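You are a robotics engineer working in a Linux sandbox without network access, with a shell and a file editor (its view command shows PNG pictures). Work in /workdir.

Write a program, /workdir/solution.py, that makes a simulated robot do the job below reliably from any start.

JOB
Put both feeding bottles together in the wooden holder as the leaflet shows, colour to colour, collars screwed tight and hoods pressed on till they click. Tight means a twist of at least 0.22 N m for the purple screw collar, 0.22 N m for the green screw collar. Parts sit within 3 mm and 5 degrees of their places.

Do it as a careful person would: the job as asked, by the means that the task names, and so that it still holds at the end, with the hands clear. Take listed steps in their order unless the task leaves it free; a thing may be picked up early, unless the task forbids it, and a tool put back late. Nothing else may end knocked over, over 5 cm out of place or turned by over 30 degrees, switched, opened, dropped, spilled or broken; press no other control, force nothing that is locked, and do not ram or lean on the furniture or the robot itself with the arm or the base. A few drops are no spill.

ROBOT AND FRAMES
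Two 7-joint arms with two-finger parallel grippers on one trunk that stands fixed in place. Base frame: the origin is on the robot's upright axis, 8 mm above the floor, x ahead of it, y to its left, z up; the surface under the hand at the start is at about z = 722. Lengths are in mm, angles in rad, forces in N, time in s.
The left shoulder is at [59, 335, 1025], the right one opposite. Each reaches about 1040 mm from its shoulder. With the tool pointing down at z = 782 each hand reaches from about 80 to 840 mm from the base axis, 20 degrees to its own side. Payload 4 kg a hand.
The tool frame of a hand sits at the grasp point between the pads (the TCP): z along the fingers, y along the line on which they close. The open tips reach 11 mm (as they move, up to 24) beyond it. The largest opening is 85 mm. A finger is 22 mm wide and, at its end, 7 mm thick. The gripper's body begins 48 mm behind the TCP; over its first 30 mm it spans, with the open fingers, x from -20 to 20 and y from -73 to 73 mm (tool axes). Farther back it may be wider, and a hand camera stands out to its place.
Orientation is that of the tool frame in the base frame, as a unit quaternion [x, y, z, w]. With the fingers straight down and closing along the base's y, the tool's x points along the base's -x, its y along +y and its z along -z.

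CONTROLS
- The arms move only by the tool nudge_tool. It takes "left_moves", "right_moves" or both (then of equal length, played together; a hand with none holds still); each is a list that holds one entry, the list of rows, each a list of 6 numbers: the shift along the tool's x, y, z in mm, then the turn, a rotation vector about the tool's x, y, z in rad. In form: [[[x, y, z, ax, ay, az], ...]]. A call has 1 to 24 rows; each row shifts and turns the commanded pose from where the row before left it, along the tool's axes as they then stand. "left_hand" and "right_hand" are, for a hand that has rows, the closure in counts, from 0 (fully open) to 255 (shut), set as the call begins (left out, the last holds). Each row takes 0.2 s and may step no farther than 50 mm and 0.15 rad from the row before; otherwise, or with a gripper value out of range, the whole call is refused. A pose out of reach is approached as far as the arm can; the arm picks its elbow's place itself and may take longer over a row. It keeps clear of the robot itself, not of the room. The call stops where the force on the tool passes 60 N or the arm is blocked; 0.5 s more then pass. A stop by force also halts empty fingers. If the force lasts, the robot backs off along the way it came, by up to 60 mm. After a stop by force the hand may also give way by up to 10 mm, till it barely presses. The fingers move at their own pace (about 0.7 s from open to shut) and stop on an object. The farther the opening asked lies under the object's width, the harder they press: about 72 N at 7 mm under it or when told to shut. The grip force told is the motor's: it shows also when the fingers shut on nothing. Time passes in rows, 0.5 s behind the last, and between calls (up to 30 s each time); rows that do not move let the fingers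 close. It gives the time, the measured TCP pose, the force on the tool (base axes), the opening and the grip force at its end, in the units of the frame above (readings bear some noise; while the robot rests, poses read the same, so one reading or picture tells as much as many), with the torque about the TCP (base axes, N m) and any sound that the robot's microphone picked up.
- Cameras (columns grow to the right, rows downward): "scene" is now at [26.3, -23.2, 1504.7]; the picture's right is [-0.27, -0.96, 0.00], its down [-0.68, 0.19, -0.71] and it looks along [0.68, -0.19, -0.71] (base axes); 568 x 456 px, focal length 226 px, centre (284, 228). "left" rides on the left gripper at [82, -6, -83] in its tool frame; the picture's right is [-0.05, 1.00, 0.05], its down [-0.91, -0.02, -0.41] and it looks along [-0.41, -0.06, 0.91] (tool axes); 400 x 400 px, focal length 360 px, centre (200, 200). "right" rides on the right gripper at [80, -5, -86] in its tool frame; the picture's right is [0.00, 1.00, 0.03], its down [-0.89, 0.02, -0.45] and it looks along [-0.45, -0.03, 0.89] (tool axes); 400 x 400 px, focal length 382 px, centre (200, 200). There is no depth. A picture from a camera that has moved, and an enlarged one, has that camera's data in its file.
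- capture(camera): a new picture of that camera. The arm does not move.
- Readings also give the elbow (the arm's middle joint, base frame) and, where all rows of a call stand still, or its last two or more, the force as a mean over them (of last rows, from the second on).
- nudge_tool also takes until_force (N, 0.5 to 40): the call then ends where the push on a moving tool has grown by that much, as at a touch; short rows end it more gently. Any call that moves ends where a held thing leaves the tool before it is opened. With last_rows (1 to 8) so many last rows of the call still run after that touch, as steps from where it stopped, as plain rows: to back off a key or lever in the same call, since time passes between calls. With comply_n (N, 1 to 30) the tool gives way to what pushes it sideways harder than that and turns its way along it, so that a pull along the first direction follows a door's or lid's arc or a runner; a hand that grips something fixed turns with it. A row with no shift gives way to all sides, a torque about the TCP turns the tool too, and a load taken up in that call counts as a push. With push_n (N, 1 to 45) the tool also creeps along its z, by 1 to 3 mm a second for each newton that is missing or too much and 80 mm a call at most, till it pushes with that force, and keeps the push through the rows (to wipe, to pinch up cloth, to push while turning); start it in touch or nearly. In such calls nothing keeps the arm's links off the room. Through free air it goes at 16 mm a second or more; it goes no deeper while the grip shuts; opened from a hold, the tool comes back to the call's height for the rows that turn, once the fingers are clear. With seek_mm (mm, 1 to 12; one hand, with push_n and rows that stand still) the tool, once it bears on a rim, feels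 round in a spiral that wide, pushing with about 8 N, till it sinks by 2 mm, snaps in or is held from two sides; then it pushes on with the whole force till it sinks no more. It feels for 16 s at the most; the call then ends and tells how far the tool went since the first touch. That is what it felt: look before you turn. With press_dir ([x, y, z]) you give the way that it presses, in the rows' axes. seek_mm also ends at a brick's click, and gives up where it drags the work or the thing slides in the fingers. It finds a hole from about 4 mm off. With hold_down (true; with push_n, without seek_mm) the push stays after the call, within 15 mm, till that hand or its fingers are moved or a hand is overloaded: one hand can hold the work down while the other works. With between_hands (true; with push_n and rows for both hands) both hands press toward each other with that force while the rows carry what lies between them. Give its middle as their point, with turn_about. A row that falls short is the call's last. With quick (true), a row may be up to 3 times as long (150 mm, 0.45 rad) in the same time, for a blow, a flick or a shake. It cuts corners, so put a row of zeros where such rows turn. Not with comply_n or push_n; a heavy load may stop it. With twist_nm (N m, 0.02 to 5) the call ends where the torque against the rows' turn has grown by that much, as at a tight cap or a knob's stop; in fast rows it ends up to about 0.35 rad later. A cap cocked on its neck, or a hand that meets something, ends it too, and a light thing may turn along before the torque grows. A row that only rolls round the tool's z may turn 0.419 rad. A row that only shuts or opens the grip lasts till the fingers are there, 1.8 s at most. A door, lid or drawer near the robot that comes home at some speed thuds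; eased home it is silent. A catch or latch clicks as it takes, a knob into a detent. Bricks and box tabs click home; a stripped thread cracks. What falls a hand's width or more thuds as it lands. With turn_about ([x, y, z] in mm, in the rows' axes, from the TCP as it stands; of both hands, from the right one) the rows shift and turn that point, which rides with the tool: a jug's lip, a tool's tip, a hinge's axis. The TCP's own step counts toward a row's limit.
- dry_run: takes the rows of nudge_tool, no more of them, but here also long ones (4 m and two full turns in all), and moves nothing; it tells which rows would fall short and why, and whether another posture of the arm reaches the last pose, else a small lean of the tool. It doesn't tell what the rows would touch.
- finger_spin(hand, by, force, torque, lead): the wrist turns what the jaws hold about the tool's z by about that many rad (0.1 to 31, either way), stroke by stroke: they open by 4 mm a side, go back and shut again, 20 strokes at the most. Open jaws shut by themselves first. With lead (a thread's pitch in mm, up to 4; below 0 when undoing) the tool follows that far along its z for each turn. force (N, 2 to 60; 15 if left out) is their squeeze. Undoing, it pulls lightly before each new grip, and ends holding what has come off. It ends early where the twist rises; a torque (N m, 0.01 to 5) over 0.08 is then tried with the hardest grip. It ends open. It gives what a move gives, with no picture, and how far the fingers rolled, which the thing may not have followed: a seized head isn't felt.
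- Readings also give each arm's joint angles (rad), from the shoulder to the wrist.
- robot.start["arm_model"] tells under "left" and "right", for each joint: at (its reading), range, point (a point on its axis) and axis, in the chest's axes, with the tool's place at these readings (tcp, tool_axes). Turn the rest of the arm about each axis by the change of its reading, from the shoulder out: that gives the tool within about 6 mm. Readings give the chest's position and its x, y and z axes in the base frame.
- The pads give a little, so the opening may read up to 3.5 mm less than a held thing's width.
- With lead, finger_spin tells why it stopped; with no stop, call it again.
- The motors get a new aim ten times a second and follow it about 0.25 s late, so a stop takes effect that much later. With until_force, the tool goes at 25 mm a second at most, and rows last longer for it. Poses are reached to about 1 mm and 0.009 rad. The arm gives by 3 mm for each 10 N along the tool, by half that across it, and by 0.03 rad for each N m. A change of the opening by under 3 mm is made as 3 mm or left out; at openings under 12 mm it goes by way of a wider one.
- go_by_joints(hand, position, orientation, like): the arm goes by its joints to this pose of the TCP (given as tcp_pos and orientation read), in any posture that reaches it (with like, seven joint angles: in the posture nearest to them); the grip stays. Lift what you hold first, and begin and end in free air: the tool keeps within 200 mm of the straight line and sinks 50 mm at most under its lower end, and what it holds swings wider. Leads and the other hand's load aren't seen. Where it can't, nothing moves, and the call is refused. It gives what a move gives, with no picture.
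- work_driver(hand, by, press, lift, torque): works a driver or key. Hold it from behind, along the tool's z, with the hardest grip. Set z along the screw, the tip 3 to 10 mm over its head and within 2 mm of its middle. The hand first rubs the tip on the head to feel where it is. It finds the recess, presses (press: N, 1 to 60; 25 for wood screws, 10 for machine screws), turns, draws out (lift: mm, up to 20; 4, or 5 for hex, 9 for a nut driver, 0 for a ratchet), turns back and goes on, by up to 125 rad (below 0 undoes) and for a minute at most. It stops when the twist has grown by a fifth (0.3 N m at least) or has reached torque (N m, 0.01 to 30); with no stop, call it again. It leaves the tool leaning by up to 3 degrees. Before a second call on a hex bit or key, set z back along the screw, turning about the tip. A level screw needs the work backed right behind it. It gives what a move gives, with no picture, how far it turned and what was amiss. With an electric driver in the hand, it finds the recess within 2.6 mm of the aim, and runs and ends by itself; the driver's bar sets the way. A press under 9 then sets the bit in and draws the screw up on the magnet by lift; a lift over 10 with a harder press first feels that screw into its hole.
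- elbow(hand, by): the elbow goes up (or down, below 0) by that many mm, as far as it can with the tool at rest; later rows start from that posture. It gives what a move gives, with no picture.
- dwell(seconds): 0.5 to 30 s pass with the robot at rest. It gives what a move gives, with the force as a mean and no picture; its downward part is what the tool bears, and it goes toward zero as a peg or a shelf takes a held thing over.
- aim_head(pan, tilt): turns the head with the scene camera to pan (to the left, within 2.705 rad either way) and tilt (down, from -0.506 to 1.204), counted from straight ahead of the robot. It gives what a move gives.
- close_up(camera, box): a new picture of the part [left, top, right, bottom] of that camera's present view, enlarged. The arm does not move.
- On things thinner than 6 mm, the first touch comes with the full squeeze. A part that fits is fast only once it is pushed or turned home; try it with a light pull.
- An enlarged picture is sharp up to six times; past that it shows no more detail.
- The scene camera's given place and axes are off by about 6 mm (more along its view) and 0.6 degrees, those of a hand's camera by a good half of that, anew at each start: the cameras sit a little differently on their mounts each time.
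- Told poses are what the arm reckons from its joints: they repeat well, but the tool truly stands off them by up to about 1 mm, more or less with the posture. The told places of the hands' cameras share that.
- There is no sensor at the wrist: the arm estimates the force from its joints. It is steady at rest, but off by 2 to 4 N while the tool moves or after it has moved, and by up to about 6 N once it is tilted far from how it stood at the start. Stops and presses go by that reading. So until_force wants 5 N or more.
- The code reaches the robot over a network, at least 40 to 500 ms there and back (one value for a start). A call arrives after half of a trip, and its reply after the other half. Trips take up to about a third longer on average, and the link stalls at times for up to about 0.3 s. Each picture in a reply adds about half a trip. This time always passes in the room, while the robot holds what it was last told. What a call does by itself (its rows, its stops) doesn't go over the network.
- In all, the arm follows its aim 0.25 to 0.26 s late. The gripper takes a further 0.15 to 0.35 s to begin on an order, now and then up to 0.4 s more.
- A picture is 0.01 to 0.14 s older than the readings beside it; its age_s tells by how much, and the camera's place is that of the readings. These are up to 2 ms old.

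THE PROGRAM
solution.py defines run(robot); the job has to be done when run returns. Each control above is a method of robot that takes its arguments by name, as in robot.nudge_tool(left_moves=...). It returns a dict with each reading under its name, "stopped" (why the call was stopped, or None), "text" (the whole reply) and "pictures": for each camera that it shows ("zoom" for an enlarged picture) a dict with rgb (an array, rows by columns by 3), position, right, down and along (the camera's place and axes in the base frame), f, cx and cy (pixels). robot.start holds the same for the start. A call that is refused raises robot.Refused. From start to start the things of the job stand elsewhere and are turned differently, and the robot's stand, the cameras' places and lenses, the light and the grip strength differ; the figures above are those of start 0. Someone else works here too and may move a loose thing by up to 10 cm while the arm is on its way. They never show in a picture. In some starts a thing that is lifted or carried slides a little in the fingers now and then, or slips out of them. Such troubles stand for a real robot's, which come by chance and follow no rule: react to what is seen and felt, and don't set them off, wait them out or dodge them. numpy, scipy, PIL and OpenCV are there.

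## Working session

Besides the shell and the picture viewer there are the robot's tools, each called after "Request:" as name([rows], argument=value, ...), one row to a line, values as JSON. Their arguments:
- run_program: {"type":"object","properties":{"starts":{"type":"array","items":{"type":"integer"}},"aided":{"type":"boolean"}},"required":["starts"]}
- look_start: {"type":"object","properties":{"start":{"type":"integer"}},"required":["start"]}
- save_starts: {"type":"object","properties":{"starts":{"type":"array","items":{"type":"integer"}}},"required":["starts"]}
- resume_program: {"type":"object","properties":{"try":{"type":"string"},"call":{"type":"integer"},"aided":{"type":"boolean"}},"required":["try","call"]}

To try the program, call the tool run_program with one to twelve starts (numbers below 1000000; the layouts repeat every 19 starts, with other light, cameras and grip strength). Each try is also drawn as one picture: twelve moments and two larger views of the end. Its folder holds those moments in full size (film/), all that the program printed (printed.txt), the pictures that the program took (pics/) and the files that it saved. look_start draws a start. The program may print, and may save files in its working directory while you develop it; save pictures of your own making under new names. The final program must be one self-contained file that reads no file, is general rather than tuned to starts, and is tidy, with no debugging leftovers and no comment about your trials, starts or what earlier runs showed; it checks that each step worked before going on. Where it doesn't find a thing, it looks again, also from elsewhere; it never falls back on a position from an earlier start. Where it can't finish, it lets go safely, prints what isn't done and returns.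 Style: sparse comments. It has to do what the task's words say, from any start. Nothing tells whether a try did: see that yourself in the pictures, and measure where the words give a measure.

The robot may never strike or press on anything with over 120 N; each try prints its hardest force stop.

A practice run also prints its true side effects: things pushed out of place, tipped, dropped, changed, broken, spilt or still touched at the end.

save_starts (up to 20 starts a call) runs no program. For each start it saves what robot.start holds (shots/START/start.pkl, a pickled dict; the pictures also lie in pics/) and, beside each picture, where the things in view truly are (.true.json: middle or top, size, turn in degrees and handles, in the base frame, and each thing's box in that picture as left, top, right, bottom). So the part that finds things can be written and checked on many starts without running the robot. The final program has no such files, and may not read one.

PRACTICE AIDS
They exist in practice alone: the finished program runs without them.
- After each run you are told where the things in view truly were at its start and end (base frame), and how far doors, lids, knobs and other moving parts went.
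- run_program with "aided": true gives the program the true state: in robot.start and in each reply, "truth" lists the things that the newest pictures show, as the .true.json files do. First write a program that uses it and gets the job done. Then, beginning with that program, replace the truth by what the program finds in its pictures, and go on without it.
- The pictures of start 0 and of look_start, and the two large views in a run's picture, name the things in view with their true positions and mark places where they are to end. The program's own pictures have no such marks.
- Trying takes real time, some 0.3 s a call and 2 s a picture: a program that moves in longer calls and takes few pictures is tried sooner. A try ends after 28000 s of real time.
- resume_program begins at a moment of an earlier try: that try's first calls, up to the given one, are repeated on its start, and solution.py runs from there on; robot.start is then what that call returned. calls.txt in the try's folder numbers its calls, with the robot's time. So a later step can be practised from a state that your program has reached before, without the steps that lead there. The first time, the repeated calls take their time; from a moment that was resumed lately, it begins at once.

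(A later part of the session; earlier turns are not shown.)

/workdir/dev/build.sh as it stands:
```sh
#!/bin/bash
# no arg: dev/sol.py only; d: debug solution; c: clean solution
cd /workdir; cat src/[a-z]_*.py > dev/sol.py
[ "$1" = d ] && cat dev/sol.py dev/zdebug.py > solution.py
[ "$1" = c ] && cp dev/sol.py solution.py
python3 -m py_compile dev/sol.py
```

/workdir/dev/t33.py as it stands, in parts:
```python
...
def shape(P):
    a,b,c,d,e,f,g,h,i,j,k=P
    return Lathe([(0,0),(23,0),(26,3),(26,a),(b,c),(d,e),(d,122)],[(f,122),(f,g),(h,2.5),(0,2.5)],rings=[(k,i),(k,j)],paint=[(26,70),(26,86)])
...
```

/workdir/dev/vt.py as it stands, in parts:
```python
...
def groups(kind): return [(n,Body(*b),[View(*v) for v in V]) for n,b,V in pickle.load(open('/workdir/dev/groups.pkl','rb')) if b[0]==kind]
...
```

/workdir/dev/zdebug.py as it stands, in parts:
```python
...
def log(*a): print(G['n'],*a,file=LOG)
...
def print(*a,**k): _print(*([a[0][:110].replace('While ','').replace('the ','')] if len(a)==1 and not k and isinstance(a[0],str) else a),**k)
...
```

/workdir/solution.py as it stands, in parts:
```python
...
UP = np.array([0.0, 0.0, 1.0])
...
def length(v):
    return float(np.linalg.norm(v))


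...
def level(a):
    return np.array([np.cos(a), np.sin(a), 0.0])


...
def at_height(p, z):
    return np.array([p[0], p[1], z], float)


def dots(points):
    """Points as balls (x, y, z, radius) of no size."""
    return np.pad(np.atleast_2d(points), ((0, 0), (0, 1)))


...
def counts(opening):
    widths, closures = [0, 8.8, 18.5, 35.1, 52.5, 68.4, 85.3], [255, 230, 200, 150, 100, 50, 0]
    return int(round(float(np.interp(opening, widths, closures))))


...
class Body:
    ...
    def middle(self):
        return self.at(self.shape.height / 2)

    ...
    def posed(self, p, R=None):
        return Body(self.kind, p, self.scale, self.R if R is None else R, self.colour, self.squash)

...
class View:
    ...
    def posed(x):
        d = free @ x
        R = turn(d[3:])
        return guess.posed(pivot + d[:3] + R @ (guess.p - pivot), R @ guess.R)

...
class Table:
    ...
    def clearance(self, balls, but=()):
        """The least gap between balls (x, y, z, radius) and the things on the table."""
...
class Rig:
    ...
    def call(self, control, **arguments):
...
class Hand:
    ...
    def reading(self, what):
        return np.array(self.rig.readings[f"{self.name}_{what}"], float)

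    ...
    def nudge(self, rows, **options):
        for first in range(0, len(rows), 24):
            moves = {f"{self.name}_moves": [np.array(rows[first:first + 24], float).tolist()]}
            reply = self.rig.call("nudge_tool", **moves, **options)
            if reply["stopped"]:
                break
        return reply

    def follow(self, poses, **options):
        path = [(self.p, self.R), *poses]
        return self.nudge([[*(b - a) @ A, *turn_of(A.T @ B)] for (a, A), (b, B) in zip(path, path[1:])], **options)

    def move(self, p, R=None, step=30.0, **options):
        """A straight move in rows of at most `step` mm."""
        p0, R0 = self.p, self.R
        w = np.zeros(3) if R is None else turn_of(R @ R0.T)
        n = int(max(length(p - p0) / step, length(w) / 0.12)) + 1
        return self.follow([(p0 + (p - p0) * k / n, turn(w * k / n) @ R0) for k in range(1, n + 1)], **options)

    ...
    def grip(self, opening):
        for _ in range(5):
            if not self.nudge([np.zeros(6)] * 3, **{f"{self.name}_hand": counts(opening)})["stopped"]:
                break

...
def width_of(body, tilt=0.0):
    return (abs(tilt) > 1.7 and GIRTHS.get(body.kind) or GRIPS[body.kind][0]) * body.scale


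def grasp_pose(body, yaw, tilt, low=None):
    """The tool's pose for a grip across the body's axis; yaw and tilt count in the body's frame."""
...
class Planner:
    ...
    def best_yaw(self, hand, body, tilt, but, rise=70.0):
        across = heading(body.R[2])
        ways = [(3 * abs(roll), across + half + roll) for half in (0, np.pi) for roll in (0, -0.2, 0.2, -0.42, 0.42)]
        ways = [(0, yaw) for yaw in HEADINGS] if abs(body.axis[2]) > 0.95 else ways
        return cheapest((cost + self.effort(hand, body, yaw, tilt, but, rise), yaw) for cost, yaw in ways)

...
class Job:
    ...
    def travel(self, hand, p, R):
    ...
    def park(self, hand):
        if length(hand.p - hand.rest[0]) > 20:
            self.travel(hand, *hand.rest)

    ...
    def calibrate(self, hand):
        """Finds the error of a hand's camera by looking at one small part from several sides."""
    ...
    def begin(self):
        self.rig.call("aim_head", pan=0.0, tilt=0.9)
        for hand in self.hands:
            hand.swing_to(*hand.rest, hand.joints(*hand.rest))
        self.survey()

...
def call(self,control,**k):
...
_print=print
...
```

```bash
cd /workdir && cp dev/solution_052.py solution.py; grep -c EXP runs/053*/log.txt; grep -h EXP runs/053_start401/log.txt | awk '{print $3,$4,$5,$8,$9,$NF}' | sort | uniq -c | awk '{printf "%s;  ", $0} END{print ""}' | tr -s ' ' | cut -c1-3000; grep -h "STUCK\|FREE" runs/053*/log.txt; grep -v "fit\|overview" runs/053_start305/log.txt | tail -32 | cut -c1-170
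```

```text
runs/053_start305/log.txt:9
runs/053_start401/log.txt:106
 1 0.0 4 12.0 (16.4, 26.9) 0; 1 0.0 4 12.0 (30.8, 54.1) 0; 1 0.0 4 7.0 (17.8, 11.4) 0; 1 0.0 4 7.0 (19.6, 5.8) 0; 1 0.0 4 7.0 (31.1, 53.5) 0; 1 0.0 4 7.0 (31.1, 53.8) 0; 1 0.0 4 7.0 (31.5, 53.9) 0; 1 0.0 4 7.0 (31.8, 54.2) 0; 1 0.0 4 9.5 (17.5, 12.9) 0; 1 0.0 6 12.0 (16.4, 26.2) 0; 1 0.0 6 12.0 (19.9, 50.5) 0; 1 0.0 6 12.0 (19.9, 50.7) 0; 1 0.0 6 12.0 (20.6, 49.5) 0; 1 0.0 6 12.0 (31.1, 53.8) 0; 1 0.0 6 12.0 (31.5, 53.6) 0; 1 0.0 6 7.0 (18.5, 10.4) 0; 1 0.0 6 7.0 (19.6, 6.4) 0; 1 0.0 6 7.0 (31.1, 53.3) 0; 1 0.0 6 7.0 (31.1, 53.4) 0; 1 0.0 6 7.0 (31.1, 53.6) 0; 1 0.0 6 7.0 (31.1, 53.8) 0; 1 0.0 6 7.0 (31.1, 54.0) 0; 1 0.0 6 7.0 (31.5, 53.7) 0; 1 0.0 6 9.5 (17.5, 13.9) 0; 1 0.0 6 9.5 (17.8, 12.1) 0; 1 0.0 6 9.5 (31.1, 53.9) 0; 1 0.0 6 9.5 (31.1, 54.1) 0; 1 0.0 8 12.0 (16.4, 26.2) 0; 1 0.0 8 12.0 (16.4, 27.2) 0; 1 0.0 8 12.0 (16.8, 24.5) 0; 1 0.0 8 12.0 (30.8, 53.7) 0; 1 0.0 8 12.0 (31.1, 53.8) 0; 1 0.0 8 7.0 (18.5, 9.8) 0; 1 0.0 8 7.0 (19.2, 7.8) 0; 1 0.0 8 7.0 (30.4, 54.1) 0; 1 0.0 8 7.0 (31.1, 53.7) 0; 1 0.0 8 9.5 (17.5, 13.9) 0; 1 0.0 8 9.5 (17.5, 14.0) 0; 1 0.0 8 9.5 (20.3, 33.5) 0; 1 0.0 8 9.5 (31.8, 54.3) 0; 1 0.3 4 12.0 (20.3, 48.5) 0; 1 0.3 4 12.0 (20.3, 49.1) 0; 1 0.3 4 12.0 (31.1, 54.3) 0; 1 0.3 4 12.0 (31.5, 53.9) 0; 1 0.3 4 7.0 (30.8, 54.0) 0; 1 0.3 4 7.0 (31.5, 53.9) 0; 1 0.3 4 9.5 (20.6, 41.0) 0; 1 0.3 4 9.5 (21.3, 31.0) 0; 1 0.3 6 12.0 (16.8, 24.8) 0; 1 0.3 6 7.0 (21.7, 20.7) 0; 1 0.3 6 9.5 (17.8, 16.6) 0; 1 0.3 6 9.5 (20.6, 29.7) 0; 1 0.3 6 9.5 (21.3, 31.2) 0; 1 0.3 6 9.5 (30.4, 54.1) 0; 1 0.3 8 12.0 (19.9, 50.8) 0; 1 0.3 8 12.0 (19.9, 51.8) 0; 1 0.3 8 12.0 (20.3, 49.3) 0; 1 0.3 8 7.0 (30.8, 54.1) 0; 1 1.2 4 12.0 (16.4, 24.0) 0; 1 1.2 4 12.0 (16.8, 22.6) 0; 1 1.2 4 12.0 (16.8, 23.0) 0; 1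 1.2 4 12.0 (16.8, 24.3) 0; 1 1.2 4 12.0 (16.8, 28.9) 0; 1 1.2 4 12.0 (30.8, 53.7) 0; 1 1.2 4 12.0 (31.5, 54.3) 0; 1 1.2 4 7.0 (19.6, 6.2) 0; 1 1.2 4 7.0 (19.9, 5.6) 0; 1 1.2 4 7.0 (30.8, 54.1) 0; 1 1.2 4 7.0 (31.1, 54.1) 0; 1 1.2 4 9.5 (17.8, 11.1) 0; 1 1.2 4 9.5 (17.8, 11.6) 0; 1 1.2 4 9.5 (17.8, 11.9) 0; 1 1.2 4 9.5 (17.8, 12.3) 0; 1 1.2 4 9.5 (17.8, 14.5) 0; 1 1.2 4 9.5 (20.3, 28.7) 0; 1 1.2 4 9.5 (21.3, 30.5) 0; 1 1.2 4 9.5 (30.8, 53.8) 0; 1 1.2 4 9.5 (31.5, 53.9) 0; 1 1.2 4 9.5 (31.8, 54.0) 0; 1 1.2 6 12.0 (16.8, 22.7) 0; 1 1.2 6 12.0 (16.8, 24.1) 0; 1 1.2 6 12.0 (21.3, 49.8) 0; 1 1.2 6 7.0 (18.5, 10.1) 0; 1 1.2 6 7.0 (18.5, 10.9) 0; 1 1.2 6 7.0 (18.5, 9.3) 0; 1 1.2 6 7.0 (18.5, 9.5) 0; 1 1.2 6 7.0 (18.5, 9.9) 0; 1 1.2 6 9.5 (17.5, 12.7) 0; 1 1.2 6 9.5 (17.5, 12.8) 0; 1 1.2 6 9.5 (17.8, 12.3) 0; 1 1.2 6 9.5 (31.1, 53.8) 0; 1 1.2 6 9.5 (31.1, 54.0) 0; 1 1.2 8 12.0 (16.4, 24.8) 0; 1 1.2 8 12.0 (16.8, 22.6) 0; 1 1.2 8 12.0 (16.8, 22.9) 0; 1 1.2 8 12.0 (19.9, 49.1) 0; 1 1.2 8 7.0 (21.7, 19.5) 0; 1 1.2 8 7.0 (22.0, 21.7) 0; 1 1.2 8 7.0 (31.5, 53.8) 0; 1 1.2 8 9.5 (17.5, 13.3) 0; 1 1.2 8 9.5 (17.8, 12.4) 0; 1 1.2 8 9.5 (17.8, 17.2) 0; 1 1.2 8 9.5 (30.8, 53.4) 0; 1 1.2 8 9.5 (31.1, 53.6) 0; 1 1.2 8 9.5 (31.1, 53.8) 0; 1 1.2 8 9.5 (31.1, 54.2) 0; 
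75 EXP 1.4 6 7.0 -1.2 -0.7 (18.9, 7.9) [ 1.22 -0.12 -0.96] 0 
77    grip -> right asked 19.2 got 18.5 F 9
79    grip -> right asked 46.2 got 45.8 F 0
81 EXP 1.4 4 7.0 1.5 -0.1 (18.5, 9.0) [ 0.22 -0.12 -0.96] 0 
83    grip -> right asked 19.2 got 18.9 F 8
85    grip -> right asked 46.2 got 45.1 F 0
87 EXP 1.4 4 7.0 -0.2 -0.1 (18.9, 7.7) [-0.78 -0.12 -0.96] 0 
89    > nudge_tool right stopped in row 3 (right hand): the held thing left the tool; the comma   [641.0, -225.5, 778.8] [-0.5, -1.1, -0.6]
90    > nudge_tool right stopped in row 3 (right hand): the held thing left the tool; the comma   [641.0, -225.5, 778.9] [-0.9, -1.8, 0.1]
91    grip -> right asked 16.7 got 17.8 F 11
93    grip -> right asked 46.2 got 45.5 F 0
95 EXP 1.4 6 9.5 0.0 -0.4 (17.8, 11.2) [ 0.22 -0.12 -0.96] 0 
97    grip -> right asked 16.7 got 18.9 F 9
99    grip -> right asked 46.2 got 45.8 F 0
101 EXP 1.4 8 9.5 -1.5 -0.3 (18.9, 9.2) [ 1.22 -0.12 -0.96] 0 
103    grip -> right asked 16.7 got 17.8 F 11
105    grip -> right asked 46.2 got 45.5 F 0
107 EXP 1.4 8 9.5 -1.6 -0.1 (17.8, 10.7) [-1.78 -6.12 -0.96] 0 
109    grip -> right asked 19.2 got 19.9 F 5
111    grip -> right asked 46.2 got 45.5 F 0
113 EXP 1.4 6 7.0 0.4 0.1 (19.9, 4.6) [ 0.22 -0.12 -0.96] 0 
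119    grip -> right asked 19.2 got 19.9 F 5
121    grip -> right asked 46.2 got 45.5 F 0
123 EXP 0.0 8 7.0 0.8 0.7 (19.9, 5.3) [  2.22 -10.12  -0.96] 0 
131 t=259 pick right teat/[499.7 281.6 725.1]^0.00 1.05 0.30
132    grip -> right asked 46.2 got 45.5 F 0
139    lower -> short -1.4 off [0.03 0.06] F [ 1.5 -2.  -0.2]
143    > nudge_tool right stopped in row 3 (right hand): the held thing left the tool; the comma   [494.8, 276.8, 755.4] [-1.9, -1.4, -0.8]
144    > nudge_tool right stopped in row 3 (right hand): the held thing left the tool; the comma   [494.8, 276.9, 755.6] [-0.9, -0.6, -1.0]
145    grip -> right asked 18.6 got 17.1 F 37
146    > nudge_tool right stopped in row 3 (right hand): the held thing left the tool; the comma   [494.9, 276.6, 780.8] [-1.2, -0.7, -2.6]
146 TROUBLE in pick the teat did not come up with the hand
```

```bash
cd /workdir; cmp solution.py dev/solution_052.py && echo clean; awk '$1>=123' runs/053_start305/log.txt | cut -c1-220; grep -h EXP runs/053_start401/log.txt | head -24 | cut -c1-100; grep -h "left the tool" runs/053_start401/log.txt | wc -l;  grep "calibrate ->" runs/053*/log.txt | sed 's/.*]), //' 
```

```text
clean
123 EXP 0.0 8 7.0 0.8 0.7 (19.9, 5.3) [  2.22 -10.12  -0.96] 0 
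131    read_overview -> holder/[ 652.8 -223.1  725.1]^0.00:0.00 stand/[772.5 185.1 724.7]^0.00:0.89 teat/[499.7 281.6 725.1]^0.00:0.67 hood/purple[657.8   0.5 725.1]^0.00:0.70 collar/purple[476.3  73.9 725. ]^0.00:0.75 b
131 t=259 pick right teat/[499.7 281.6 725.1]^0.00 1.05 0.30
132    grip -> right asked 46.2 got 45.5 F 0
135    fit teat 0.87 (first 0.87 of 5) p [497.78 280.64 724.63] moved [-1.91 -1.   -0.44] lean 0.001 ERR (array([-0.24, -0.35,  0.42]), 0)
139    lower -> short -1.4 off [0.03 0.06] F [ 1.5 -2.  -0.2]
140    fit teat 0.78 (first 0.78 of 4) p [497.41 281.25 724.13] moved [-0.37  0.61 -0.49] lean 0.001 ERR (array([-0.61,  0.28, -0.07]), 0)
143    > nudge_tool right stopped in row 3 (right hand): the held thing left the tool; the comma   [494.8, 276.8, 755.4] [-1.9, -1.4, -0.8]
144    > nudge_tool right stopped in row 3 (right hand): the held thing left the tool; the comma   [494.8, 276.9, 755.6] [-0.9, -0.6, -1.0]
145    grip -> right asked 18.6 got 17.1 F 37
146    > nudge_tool right stopped in row 3 (right hand): the held thing left the tool; the comma   [494.9, 276.6, 780.8] [-1.2, -0.7, -2.6]
146 TROUBLE in pick the teat did not come up with the hand
68 EXP 0.0 8 7.0 0.3 -0.1 (18.5, 9.8) [1.93 0.45 0.01] 0 
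74 EXP 0.0 8 12.0 0.0 -0.3 (16.4, 27.2) [-0.07  0.45  0.01] 0 
80 EXP 0.0 4 9.5 0.5 1.4 (17.5, 12.9) [-0.07  0.45  0.01] 0 
86 EXP 0.0 4 12.0 1.6 -0.7 (16.4, 26.9) [ 0.93 -0.55  0.01] 0 
93 EXP 0.0 6 9.5 2.6 -0.2 (17.5, 13.9) [-0.07  0.45  0.01] 0 
99 EXP 0.0 6 12.0 -0.5 -0.4 (16.4, 26.2) [1.93 0.45 0.01] 0 
105 EXP 0.0 6 9.5 1.1 0.5 (17.8, 12.1) [-0.07  0.45  0.01] 0 
111 EXP 0.0 8 9.5 2.6 1.1 (17.5, 14.0) [-0.07  0.45  0.01] 0 
121 EXP 1.2 4 9.5 0.2 1.6 (17.8, 12.3) [0.93 0.45 0.01] 0 
127 EXP 1.2 4 12.0 -1.6 -1.2 (16.8, 22.6) [-0.07 -0.55  0.01] 0 
133 EXP 1.2 6 7.0 1.0 0.1 (18.5, 9.5) [-0.07  0.45  0.01] 0 
139 EXP 1.2 4 12.0 1.7 0.1 (16.4, 24.0) [-1.07  0.45  0.01] 0 
145 EXP 1.2 6 7.0 2.5 0.7 (18.5, 9.9) [-0.07  0.45  0.01] 0 
151 EXP 1.2 4 12.0 -1.7 0.1 (16.8, 23.0) [ 0.93 -0.55  0.01] 0 
158 EXP 1.2 6 9.5 2.8 0.5 (17.5, 12.7) [-1.07 -0.55  0.01] 0 
165 EXP 1.2 8 9.5 2.2 1.1 (17.5, 13.3) [-0.07 -0.55  0.01] 0 
175 EXP 0.3 6 9.5 -2.8 -0.0 (17.8, 16.6) [-0.07  0.45  0.01] 0 
181 EXP 0.3 6 12.0 0.4 1.4 (16.8, 24.8) [-0.07 -8.55  0.01] 0 
217 EXP 0.3 4 9.5 1.9 0.3 (20.6, 41.0) [ 0.93 -0.55  0.01] 0 
223 EXP 0.3 8 12.0 0.2 0.0 (20.3, 49.3) [-1.07  2.45  0.01] 0 
229 EXP 0.3 4 12.0 2.3 -0.1 (20.3, 48.5) [ 0.93 -0.55  0.01] 0 
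235 EXP 0.3 4 9.5 0.2 0.6 (21.3, 31.0) [-1.07  0.45  0.01] 0 
241 EXP 0.3 6 9.5 -0.5 -0.3 (20.6, 29.7) [0.93 0.45 0.01] 0 
247 EXP 0.3 4 12.0 -0.8 -0.2 (31.5, 53.9) [0.93 0.45 0.01] 0 
19
np.float64(724.1264593336464), np.float64(0.9395849694157485))
np.float64(725.0578719561285), np.float64(0.9474834437345402))
np.float64(734.6731931212967), np.float64(0.936582135781152))
np.float64(734.0301994253438), np.float64(0.9315157033219574))
```

```bash
cd /workdir && python3 - <<'EOF'
import re,glob,collections
rows=[]
for f in sorted(glob.glob('/workdir/runs/0[345]*/log.txt')):
    r=f.split('/')[-2]
    if r[:3] in('045','047','048','033'): continue
    L=open(f).read().splitlines(); cur=None
    sc=[l for l in L if 'calibrate ->' in l]; s=re.findall(r'(\d\.\d\d)\d*\)\)$',sc[-1]) if sc else []
    for l in L:
        m=re.search(r'pick (\w+) (teat|hood)/\w*\[.*\]\^([\d.]+) (\S+) (\S+)',l)
        if m: cur=dict(r=r,s=s[:1],k=m.group(2),lean=m.group(3),tilt=m.group(5),ev=[],n=l.split()[0]); rows.append(cur); continue
        if not cur: continue
        if 'left the tool' in l and '>' in l: cur['ev'].append('L')
        if 'grip ->' in l:
            a=re.search(r'asked ([\d.]+) got ([\d.]+) F (\d+)',l)
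            if float(a.group(1))<(26 if cur['k']=='teat' else 50): cur['ev'].append('%s/%s/%s'%a.groups())
        if 'TROUBLE' in l: cur['ev'].append(l.split('TROUBLE in')[1][:45]); cur=None
        elif 'seated ->' in l and 'True' in l or 'EXP' in l or re.search(r' (add|pick) ',l): cur=None
for k in('teat','hood'):
    R=[r for r in rows if r['k']==k and any('/' in e for e in r['ev'])]; print(k,len(R))
    for r in R:
        if 'L' in r['ev'] or any(e[0]==' ' for e in r['ev']): print(' ',r['r'],r['n'],*r['s'],r['lean'],r['tilt'],*r['ev'])
EOF
```

```text
teat 142
  035_start43 226 0.93 0.00 0 L 18.8/23.1/4 L  pick the teat did not come up with the hand
  035_start43 271 0.93 1.88 -0.90 L 18.8/21.9/21 L  pick the teat did not come up with the hand
  036_start43 220 0.93 0.00 0 L L 18.9/19.5/15
  036_start63 256 1.02 0.00 0.15 21.3/21.5/1  pick the fingers missed the teat
  039_start10 227 0.99 0.00 0.30 L L L 20.5/23.7/28 L  pick the teat did not come up with the hand
  039_start9 237 0.94 0.00 0 L L L 19.2/22.0/17 L  pick the teat did not come up with the hand
  040_start101 222 1.03 0.00 0 21.5/22.6/4 L  pick the teat did not come up with the hand
  040_start101 254 1.03 0.00 0 L 21.5/22.6/4 L  pick the teat did not come up with the hand
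  040_start15 232 1.06 0.00 0.15 L 22.3/23.2/8
  043_start200 192 0.99 0.00 0.15 20.5/19.9/2 L  pick the teat did not come up with the hand
  043_start200 254 0.99 0.00 0.30 L L L 20.5/24.1/12 L  pick the teat did not come up with the hand
  044_start209 183 0.95 0.00 0 L 19.5/19.5/5
  046_start225 244 1.00 0.00 0.15 L L 20.8/19.2/34 L  pick the teat did not come up with the hand
  049_start300 219 1.06 0.00 0.15 L 22.5/22.3/11
  049_start302 287 0.97 0.00 0 L 19.8/20.0/2
  049_start307 208 1.07 0.00 0.30 22.7/20.5/24 L  pick the teat did not come up with the hand
  049_start307 240 1.07 0.00 0 22.7/20.9/24 L  pick the teat did not come up with the hand
  049_start307 268 1.07 0.00 0 L L L 22.7/27.7/10 L  pick the teat did not come up with the hand
  049_start307 348 1.07 1.88 -1.90 L 22.7/22.8/10 L  pick the teat did not come up with the hand
  049_start307 381 1.07 1.88 1.90 22.7/23.6/6 L  pick the teat did not come up with the hand
  049_start307 404 1.07 1.88 1.90 L 22.7/23.9/7
  049_start307 429 1.07 1.88 1.20 L L L 22.7/27.0/1 19.4/21.7/13
  051_start305 243 0.94 0.00 0 16.6/18.5/14  put_on the teat is not in its seat
  051_start305 304 0.94 0.00 0.30 16.6/21.3/30  put_on the teat is not in its seat
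  053_start305 131 0.94 0.00 0.30 L L 18.6/17.1/37 L  pick the teat did not come up with the hand
  053_start401 33 0.93 0.00 0 L L L L L 18.3/22.4/3 15.0/17.5/19 L L L L 18.7/18.5/10
  053_start401 186 0.93 0.00 0 L 18.3/19.6/8 16.2/20.6/41
hood 139
  038_start60 616 1.07 0.00 0 L 47.0/47.7/6
  039_start11 574 1.03 0.00 0 45.2/46.0/10 L  pick the hood did not come up with the hand
  040_start16 619 1.01 0.00 0.30 44.0/44.4/13 L  pick the hood did not come up with the hand
  040_start16 679 1.01 0.00 0.15 44.0/43.5/28  pick the hood did not come up with the hand
  042_start55 513 0.96 0.00 0 41.9/44.1/15 L  put_on the right hand was stopped on its way
  042_start55 572 0.96 0.00 0 41.9/44.4/15 L  put_on the right hand was stopped on its way
  042_start55 596 0.96 1.57 1.90 41.9/44.4/15  set_down the right hand has no clear way
  044_start213 594 0.97 0.00 0.30 42.1/44.8/8 L  put_on the left hand was stopped on its way:
  046_start225 535 1.00 0.00 0.30 L L 43.8/45.1/13
  049_start302 627 0.97 0.00 0 L 42.1/43.2/9
  049_start305 688 0.95 0.00 0 L L 41.1/42.7/11
  049_start305 724 0.95 0.00 0 L L 41.1/42.7/9
  051_start305 701 0.94 0.00 0 L 41.0/42.7/10
  051_start305 740 0.94 0.00 0 41.0/42.7/7 L  pick the hood did not come up with the hand
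  051_start305 769 0.94 0.00 0 L 41.0/42.3/7
  051_start310 527 1.03 0.00 0 L 45.3/46.2/11
  051_start311 587 1.04 0.00 0.15 45.5/46.7/7 L  put_on the right hand was stopped on its way
  051_start311 618 1.04 0.00 0.15 L 45.5/46.4/6
  051_start312 600 0.92 0.00 0.75 40.0/42.2/14 L  set_down the right hand was stopped on its w
  051_start313 550 0.94 0.00 0.30 40.8/42.4/9 L  put_on the right hand was stopped on its way
```

```bash
cd /workdir && cat > dev/zexp1.py <<'EOF'

def run(robot):
    j=Job(robot); t=j.table; rng=np.random.default_rng(int(robot.start['left_tcp_pos'][0]*10))
    j.begin(); j.calibrate(j.hands[0]); j.park(j.hands[0]); w=27.6*t.scale
    def truth(h,near):
        h.rig.call('capture',camera=h.name)
        c=[o for o in G['truth'] if 'teat' in o['name']]
        o=min(c,key=lambda o:length(np.array(o['centre'])-near),default=None)
        return (np.array(o['centre']),o['tilt']) if o else (np.zeros(3),99)
    res=[]; clock=lambda:j.rig.readings['clock']
    for goal in sorted([b for b in t.loose if b.kind=='teat'],key=lambda b:-t.clearance(dots(b.middle),[b])):
        (c,yaw),h,tilt=min(((j.plan.best_yaw(h,goal,tl,[goal],55),h,tl) for h in j.hands for tl in(0,.3)),key=lambda o:o[0][0]+o[2])
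        if c>12 or clock()>1400: continue
        p,R=grasp_pose(goal,yaw,tilt); h.grip(w+20); j.travel(h,p+UP*55,R); stuck=False
        m,tl=truth(h,goal.middle); goal=goal.posed(at_height(m,m[2]-23*t.scale)); body=goal
        while clock()<1400:
            low=rng.choice([3.5,6]); under=rng.choice([8,9.5,11]); dy=rng.normal()*.7; dx=rng.normal(); end=rng.choice([-1.5,3]); spare=rng.choice([20,34])
            p,R=grasp_pose(body,yaw,tilt,low); p=p+R[:,1]*dy+level(yaw)*dx
            h.follow([(p+UP*u,R) for u in (55,40,20,8,0)])
            fl=0
            while h.nudge([np.zeros(6)]*3,**{h.name+'_hand':counts(w-under)})['stopped'] and fl<5: fl+=1
            got=h.opening,float(h.reading('grip_force'))
            back=at_height(goal.p-body.p,0)-R[:,1]*dy
            s=bool(h.follow([(p+UP*u+back,R) for u in (5,9,5,end)])['stopped'])
            h.grip(w+spare); h.move(h.p+UP*53,step=15)
            m,tl=truth(h,goal.middle); stuck=m[2]>goal.middle[2]+10; d=(m-goal.middle)@R
            log('EXP',tilt,low,under,end,spare,fl,int(s),*got,'%.1f %.1f'%(d[0],d[1]),tl,int(stuck)); res.append(bool(stuck))
            if stuck or tl>10: break
            body=goal.posed(at_height(m,goal.p[2]))
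        if stuck:
            def chk(s):
                m,tl=truth(h,h.p); on=length(m-h.p)<60 and m[2]>t.z+45; log('FREE',s,on,(m-h.p)@h.R,tl,h.opening,h.reading('grip_force')); _print(s,on,end='; '); return on
            def shake(ax):
                r=np.zeros(6); r[ax]=30; h.nudge([r,-r]*3,quick=True)
            for s,f in [('none',lambda:0),('narrow',lambda:h.grip(w-9.5)),('open',lambda:h.grip(w+20)),('wide',lambda:h.grip(85)),('shake y',lambda:shake(1)),('shut',lambda:h.grip(0)),('open',lambda:h.grip(w+20))]:
                f()
                if not chk(s): break
            else: break
        j.park(h)
    _print(len(res),'trials',sum(res),'stuck')
EOF
dev/build.sh d; cat dev/zexp1.py >> solution.py; python3 -m py_compile solution.py
```

```text
(no output)
```

Request:
run_program(starts=[401,305,404,402], aided=true)

```text
start 401: the program ran to its end; ended at 565 s after 350 calls; force stops 0; side effects: none; picture: runs/054_start401/film.png
truly, at the start (base frame, mm): bottle holder middle [701.0, -307.0, 751.0], turned 97.0 degrees; purple feeding bottle middle [500.0, 247.0, 791.0], turned -92.0 degrees; vent insert middle [783.0, 171.0, 743.0], turned 25.0 degrees; latex teat middle [537.0, -115.0, 755.0], turned 6.0 degrees; green feeding bottle middle [583.0, -537.0, 791.0], turned 170.0 degrees; vent insert middle [510.0, -38.0, 743.0], turned -46.0 degrees; vent tube middle [707.0, 300.0, 786.0], turned -128.0 degrees; latex teat middle [631.0, -78.0, 755.0], turned -176.0 degrees; purple screw collar middle [628.0, 14.0, 743.0], turned 172.0 degrees; purple bottle hood middle [566.0, 258.0, 759.0], turned 109.0 degrees; green screw collar middle [466.0, -257.0, 743.0], turned -172.0 degrees; green bottle hood middle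 [676.0, 204.0, 759.0], turned -51.0 degrees; tube stand middle [707.0, 323.0, 751.0], turned -92.0 degrees
truly, at the end (base frame, mm): bottle holder middle [701.0, -307.0, 751.0], turned 97.0 degrees; purple feeding bottle middle [500.0, 247.0, 791.0], turned -92.0 degrees; vent insert middle [783.0, 171.0, 743.0], turned 25.0 degrees; vent tube middle [708.0, 346.0, 786.0], turned 176.0 degrees; latex teat middle [537.0, -116.0, 755.0], turned 0.0 degrees; green feeding bottle middle [583.0, -537.0, 791.0], turned 170.0 degrees; vent insert middle [510.0, -38.0, 743.0], turned -46.0 degrees; vent tube middle [707.0, 300.0, 786.0], turned -128.0 degrees; latex teat middle [595.0, -74.0, 744.0], turned -143.0 degrees; purple screw collar middle [628.0, 14.0, 743.0], turned 172.0 degrees; purple bottle hood middle [566.0, 258.0, 759.0], turned 109.0 degrees; green screw collar middle [466.0, -257.0, 743.0], turned -172.0 degrees; green bottle hood middle [676.0, 204.0, 759.0], turned -51.0 degrees
none True; narrow False; none True; narrow True; open False; 48 trials 2 stuck

start 305: the program crashed; ended at 72 s after 25 calls; force stops 0; side effects: none; picture: runs/054_start305/film.png
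truly, at the start (base frame, mm): bottle holder middle [652.0, -223.0, 741.0], turned 103.0 degrees; purple feeding bottle middle [846.0, -485.0, 782.0], turned -159.0 degrees; vent insert middle [539.0, 9.0, 734.0], turned -45.0 degrees; vent tube middle [783.0, 205.0, 777.0], turned -17.0 degrees; latex teat middle [747.0, -266.0, 746.0], turned -39.0 degrees; green feeding bottle middle [636.0, 215.0, 782.0], turned 92.0 degrees; vent insert middle [542.0, -391.0, 734.0], turned 79.0 degrees; vent tube middle [758.0, 165.0, 777.0], turned 129.0 degrees; latex teat middle [498.0, 281.0, 746.0], turned 151.0 degrees; purple screw collar middle [475.0, 73.0, 733.0], turned -77.0 degrees; purple bottle hood middle [656.0, 0.0, 750.0], turned -172.0 degrees; green screw collar middle [462.0, -345.0, 733.0], turned -68.0 degrees; green bottle hood middle [605.0, 347.0, 750.0], turned 25.0 degrees; tube stand middle [771.0, 185.0, 741.0], turned -122.0 degrees
truly, at the end (base frame, mm): bottle holder middle [652.0, -223.0, 741.0], turned 103.0 degrees; purple feeding bottle middle [846.0, -485.0, 782.0], turned -159.0 degrees; vent insert middle [539.0, 9.0, 734.0], turned -45.0 degrees; vent tube middle [783.0, 205.0, 777.0], turned -17.0 degrees; latex teat middle [747.0, -266.0, 746.0], turned -39.0 degrees; green feeding bottle middle [636.0, 215.0, 782.0], turned 92.0 degrees; vent insert middle [542.0, -391.0, 734.0], turned 79.0 degrees; vent tube middle [758.0, 165.0, 777.0], turned 129.0 degrees; latex teat middle [481.0, 332.0, 746.0], turned 151.0 degrees; purple screw collar middle [475.0, 73.0, 733.0], turned -77.0 degrees; purple bottle hood middle [656.0, 0.0, 750.0], turned -172.0 degrees; green screw collar middle [462.0, -345.0, 733.0], turned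 -68.0 degrees; green bottle hood middle [605.0, 347.0, 750.0], turned 25.0 degrees; tube stand middle [771.0, 185.0, 741.0], turned -122.0 degrees
Traceback (most recent call last):
  File "solution.py", line 2268, in run
    h.follow([(p+UP*u,R) for u in (55,40,20,8,0)])
    ~~~~~~~~^^^^^^^^^^^^^^^^^^^^^^^^^^^^^^^^^^^^^^
  File "solution.py", line 1036, in follow
    return self.nudge([[*(b - a) @ A, *turn_of(A.T @ B)] for (a, A), (b, B) in zip(path, path[1:])], **options)
           ~~~~~~~~~~^^^^^^^^^^^^^^^^^^^^^^^^^^^^^^^^^^^^^^^^^^^^^^^^^^^^^^^^^^^^^^^^^^^^^^^^^^^^^^^^^^^^^^^^^^
  File "solution.py", line 1029, in nudge
    reply = self.rig.call("nudge_tool", **moves, **options)
  File "solution.py", line 2179, in call
    r=_call(self,control,**k)
  File "solution.py", line 930, in call
    raise Refusal(f"{control} was refused: {refusal}") from None
<run_path>.Refusal: nudge_tool was refused: row 1 steps farther than a row can; nothing moved

start 404: the program ran to its end; ended at 1411 s after 961 calls; force stops 0; side effects: none; picture: runs/054_start404/film.png
truly, at the start (base frame, mm): bottle holder middle [577.0, -165.0, 755.0], turned -96.0 degrees; purple feeding bottle middle [826.0, 186.0, 795.0], turned 74.0 degrees; vent insert middle [541.0, 45.0, 747.0], turned -25.0 degrees; vent tube middle [713.0, 236.0, 791.0], turned 14.0 degrees; latex teat middle [511.0, 92.0, 760.0], turned -84.0 degrees; green feeding bottle middle [436.0, -475.0, 795.0], turned -138.0 degrees; vent insert middle [451.0, -297.0, 747.0], turned 121.0 degrees; vent tube middle [725.0, 191.0, 791.0], turned 168.0 degrees; latex teat middle [608.0, -297.0, 760.0], turned 142.0 degrees; purple screw collar middle [578.0, 255.0, 747.0], turned -128.0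 degrees; purple bottle hood middle [724.0, 75.0, 763.0], turned 81.0 degrees; green screw collar middle [448.0, -129.0, 747.0], turned 115.0 degrees; green bottle hood middle [533.0, -429.0, 763.0], turned -18.0 degrees
truly, at the end (base frame, mm): bottle holder middle [577.0, -165.0, 755.0], turned -96.0 degrees; purple feeding bottle middle [826.0, 186.0, 795.0], turned 74.0 degrees; vent insert middle [541.0, 45.0, 747.0], turned -25.0 degrees; vent tube middle [713.0, 236.0, 791.0], turned 14.0 degrees; latex teat middle [510.0, 91.0, 760.0], turned -75.0 degrees; green feeding bottle middle [436.0, -475.0, 795.0], turned -138.0 degrees; vent insert middle [451.0, -297.0, 747.0], turned 121.0 degrees; vent tube middle [725.0, 191.0, 791.0], turned 168.0 degrees; latex teat middle [608.0, -297.0, 760.0], turned 142.0 degrees; purple screw collar middle [578.0, 255.0, 747.0], turned -128.0 degrees; purple bottle hood middle [724.0, 75.0, 763.0], turned 81.0 degrees; green screw collar middle [448.0, -129.0, 747.0], turned 115.0 degrees; green bottle hood middle [533.0, -429.0, 763.0], turned -18.0 degrees
155 trials 0 stuck

start 402: the program ran to its end; ended at 1407 s after 793 calls; force stops 0; side effects: none; picture: runs/054_start402/film.png
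truly, at the start (base frame, mm): bottle holder middle [540.0, -209.0, 749.0], turned -89.0 degrees; purple feeding bottle middle [439.0, -144.0, 795.0], turned 158.0 degrees; vent insert middle [392.0, -377.0, 740.0], turned -158.0 degrees; vent tube middle [770.0, 190.0, 790.0], turned -157.0 degrees; latex teat middle [693.0, -280.0, 754.0], turned -55.0 degrees; green feeding bottle middle [388.0, -501.0, 795.0], turned -64.0 degrees; vent insert middle [384.0, -299.0, 740.0], turned 84.0 degrees; vent tube middle [795.0, 142.0, 790.0], turned 108.0 degrees; latex teat middle [647.0, -508.0, 754.0], turned 162.0 degrees; purple screw collar middle [558.0, 230.0, 740.0], turned -94.0 degrees; purple bottle hood middle [476.0, 56.0, 758.0], turned -102.0 degrees; green screw collar middle [703.0, -98.0, 740.0], turned 72.0 degrees; green bottle hood middle [636.0, 43.0, 758.0], turned -101.0 degrees; tube stand middle [783.0, 166.0, 749.0], turned -63.0 degrees; leaflet middle [891.0, -153.0, 857.0], turned -104.0 degrees
truly, at the end (base frame, mm): bottle holder middle [540.0, -209.0, 749.0], turned -89.0 degrees; purple feeding bottle middle [439.0, -144.0, 795.0], turned 158.0 degrees; vent insert middle [392.0, -377.0, 740.0], turned -158.0 degrees; vent tube middle [770.0, 190.0, 790.0], turned -157.0 degrees; latex teat middle [693.0, -280.0, 754.0], turned -55.0 degrees; green feeding bottle middle [388.0, -501.0, 795.0], turned -64.0 degrees; vent insert middle [384.0, -299.0, 740.0], turned 84.0 degrees; vent tube middle [795.0, 142.0, 790.0], turned 108.0 degrees; latex teat middle [647.0, -508.0, 754.0], turned 150.0 degrees; purple screw collar middle [558.0, 230.0, 740.0], turned -94.0 degrees; purple bottle hood middle [476.0, 56.0, 758.0], turned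 -102.0 degrees; green screw collar middle [703.0, -98.0, 740.0], turned 72.0 degrees; green bottle hood middle [636.0, 43.0, 758.0], turned -101.0 degrees
128 trials 0 stuck
```

```bash
cd /workdir && cp dev/solution_052.py solution.py; cat > dev/t54.py <<'EOF'
import glob,sys,numpy as np
for f in sorted(glob.glob('/workdir/runs/%s*/log.txt'%sys.argv[1])):
    A=np.array([[float(x) for x in l.split()[2:]] for l in open(f) if ' EXP ' in l])
    if not len(A): continue
    print(f.split('/')[-2],len(A),'tilts',set(A[:,0]))
    for c,n in((1,'low'),(2,'under'),(3,'end'),(4,'spare')):
        for v in sorted(set(A[:,c])):
            B=A[A[:,c]==v]; print('  %s=%.1f n=%d flick=%d stop=%d F=%.0f disp>4=%d stuck=%d'%(n,v,len(B),(B[:,5]>0).sum(),B[:,6].sum(),np.median(B[:,8]),(np.hypot(B[:,9],B[:,10])>4).sum(),B[:,-1].sum()))
    for r in A:
        if np.hypot(r[9],r[10])>4 or r[-1]: print('    ',*r)
EOF
python3 dev/t54.py 054; grep -h FREE runs/054*/log.txt
```

```text
054_start401 48 tilts {np.float64(0.0)}
  low=3.5 n=22 flick=7 stop=1 F=13 disp>4=9 stuck=2
  low=6.0 n=26 flick=7 stop=3 F=15 disp>4=0 stuck=0
  under=8.0 n=15 flick=11 stop=4 F=8 disp>4=2 stuck=1
  under=9.5 n=17 flick=3 stop=0 F=13 disp>4=4 stuck=0
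  under=11.0 n=16 flick=0 stop=0 F=19 disp>4=3 stuck=1
  end=-1.5 n=24 flick=6 stop=1 F=14 disp>4=5 stuck=1
  end=3.0 n=24 flick=8 stop=3 F=13 disp>4=4 stuck=1
  spare=20.0 n=29 flick=12 stop=3 F=13 disp>4=3 stuck=2
  spare=34.0 n=19 flick=2 stop=1 F=18 disp>4=6 stuck=0
     0.0 3.5 8.0 3.0 34.0 1.0 1.0 16.4 42.0 -0.8 -24.7 0.0 0.0
     0.0 3.5 11.0 3.0 20.0 0.0 0.0 17.1 18.3 -0.2 -3.6 46.0 1.0
     0.0 3.5 9.5 3.0 20.0 0.0 0.0 18.5 12.7 0.0 -9.9 0.0 0.0
     0.0 3.5 9.5 -1.5 20.0 0.0 0.0 17.8 12.1 0.7 9.2 0.0 0.0
     0.0 3.5 11.0 -1.5 34.0 0.0 0.0 17.1 20.8 0.0 15.6 0.0 0.0
     0.0 3.5 9.5 3.0 34.0 1.0 0.0 17.8 13.0 -0.7 -16.3 0.0 0.0
     0.0 3.5 11.0 -1.5 34.0 0.0 0.0 17.1 21.5 -0.7 -16.3 0.0 0.0
     0.0 3.5 11.0 3.0 34.0 0.0 0.0 17.1 22.2 0.7 -16.3 0.0 0.0
     0.0 3.5 9.5 -1.5 34.0 0.0 0.0 17.8 15.9 0.7 16.3 0.0 0.0
     0.0 3.5 8.0 -1.5 20.0 2.0 0.0 19.2 8.0 0.7 -10.6 2.0 1.0
054_start402 128 tilts {np.float64(0.0)}
  low=3.5 n=60 flick=0 stop=0 F=32 disp>4=3 stuck=0
  low=6.0 n=68 flick=0 stop=0 F=32 disp>4=0 stuck=0
  under=8.0 n=42 flick=0 stop=0 F=26 disp>4=0 stuck=0
  under=9.5 n=41 flick=0 stop=0 F=32 disp>4=1 stuck=0
  under=11.0 n=45 flick=0 stop=0 F=38 disp>4=2 stuck=0
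  end=-1.5 n=57 flick=0 stop=0 F=33 disp>4=3 stuck=0
  end=3.0 n=71 flick=0 stop=0 F=32 disp>4=0 stuck=0
  spare=20.0 n=64 flick=0 stop=0 F=32 disp>4=1 stuck=0
  spare=34.0 n=64 flick=0 stop=0 F=32 disp>4=2 stuck=0
     0.0 3.5 11.0 -1.5 34.0 0.0 0.0 23.6 38.4 0.0 15.5 0.0 0.0
     0.0 3.5 9.5 -1.5 20.0 0.0 0.0 23.9 32.2 -0.4 -9.2 0.0 0.0
     0.0 3.5 11.0 -1.5 34.0 0.0 0.0 23.6 37.7 -0.3 -16.5 0.0 0.0
054_start404 155 tilts {np.float64(0.0)}
  low=3.5 n=73 flick=3 stop=0 F=14 disp>4=0 stuck=0
  low=6.0 n=82 flick=1 stop=0 F=14 disp>4=0 stuck=0
  under=8.0 n=51 flick=4 stop=0 F=9 disp>4=0 stuck=0
  under=9.5 n=48 flick=0 stop=0 F=14 disp>4=0 stuck=0
  under=11.0 n=56 flick=0 stop=0 F=20 disp>4=0 stuck=0
  end=-1.5 n=78 flick=4 stop=0 F=14 disp>4=0 stuck=0
  end=3.0 n=77 flick=0 stop=0 F=14 disp>4=0 stuck=0
  spare=20.0 n=74 flick=2 stop=0 F=14 disp>4=0 stuck=0
  spare=34.0 n=81 flick=2 stop=0 F=14 disp>4=0 stuck=0
99 FREE none True [-1.22 -2.55 16.3 ] 47 45.5 0.1
101 FREE narrow False [-31.03 -20.97  71.82] 107 16.8 0.1
343 FREE none True [ -0.49 -10.82   4.01] 2 45.5 0.0
345 FREE narrow True [-0.5  -0.77  5.7 ] 1 17.8 10.9
347 FREE open False [-0.6   0.68 56.7 ] 0 45.8 0.1
```

```bash
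cd /workdir && python3 - <<'EOF'
s=open('dev/zexp1.py').read()
s=s.replace("; w=27.6*t.scale","; K=['hood']").replace("if 'teat' in o['name']","if K[0] in o['name']")
s=s.replace("for goal in sorted([b for b in t.loose if b.kind=='teat'],key=lambda b:-t.clearance(dots(b.middle),[b])):",
 "for goal,till in [(min([b for b in t.loose if b.kind==k],key=lambda b:length(b.p[:2]-[520,0])*.2-t.clearance(dots(b.middle),[b])),till) for k,till in(('hood',750),('teat',1200))]:\n        K[0]=goal.kind; w=width_of(goal); hood=goal.kind=='hood'")
s=s.replace("clock()>1400","clock()>till").replace("clock()<1400","clock()<till").replace("23*t.scale","goal.shape.height/2*t.scale")
s=s.replace("low=rng.choice([3.5,6]); under=rng.choice([8,9.5,11])","low=14 if hood else rng.choice([8.5,11]); under=rng.choice([4.5,6,7.5] if hood else [10.5])").replace("spare=rng.choice([20,34])","spare=20")
s=s.replace("; body=goal\n","; body=goal; p,R=grasp_pose(goal,yaw,tilt); h.move(p+UP*70,R)\n").replace("p+UP*55,R); stuck","p+UP*70,R); stuck").replace("(55,40,20,8,0)","(65,45,20,8,0)").replace("UP*53","UP*63")
open('dev/zexp2.py','w').write(s)
EOF
dev/build.sh d; cat dev/zexp2.py >> solution.py; python3 -m py_compile solution.py
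```

```text
(no output)
```

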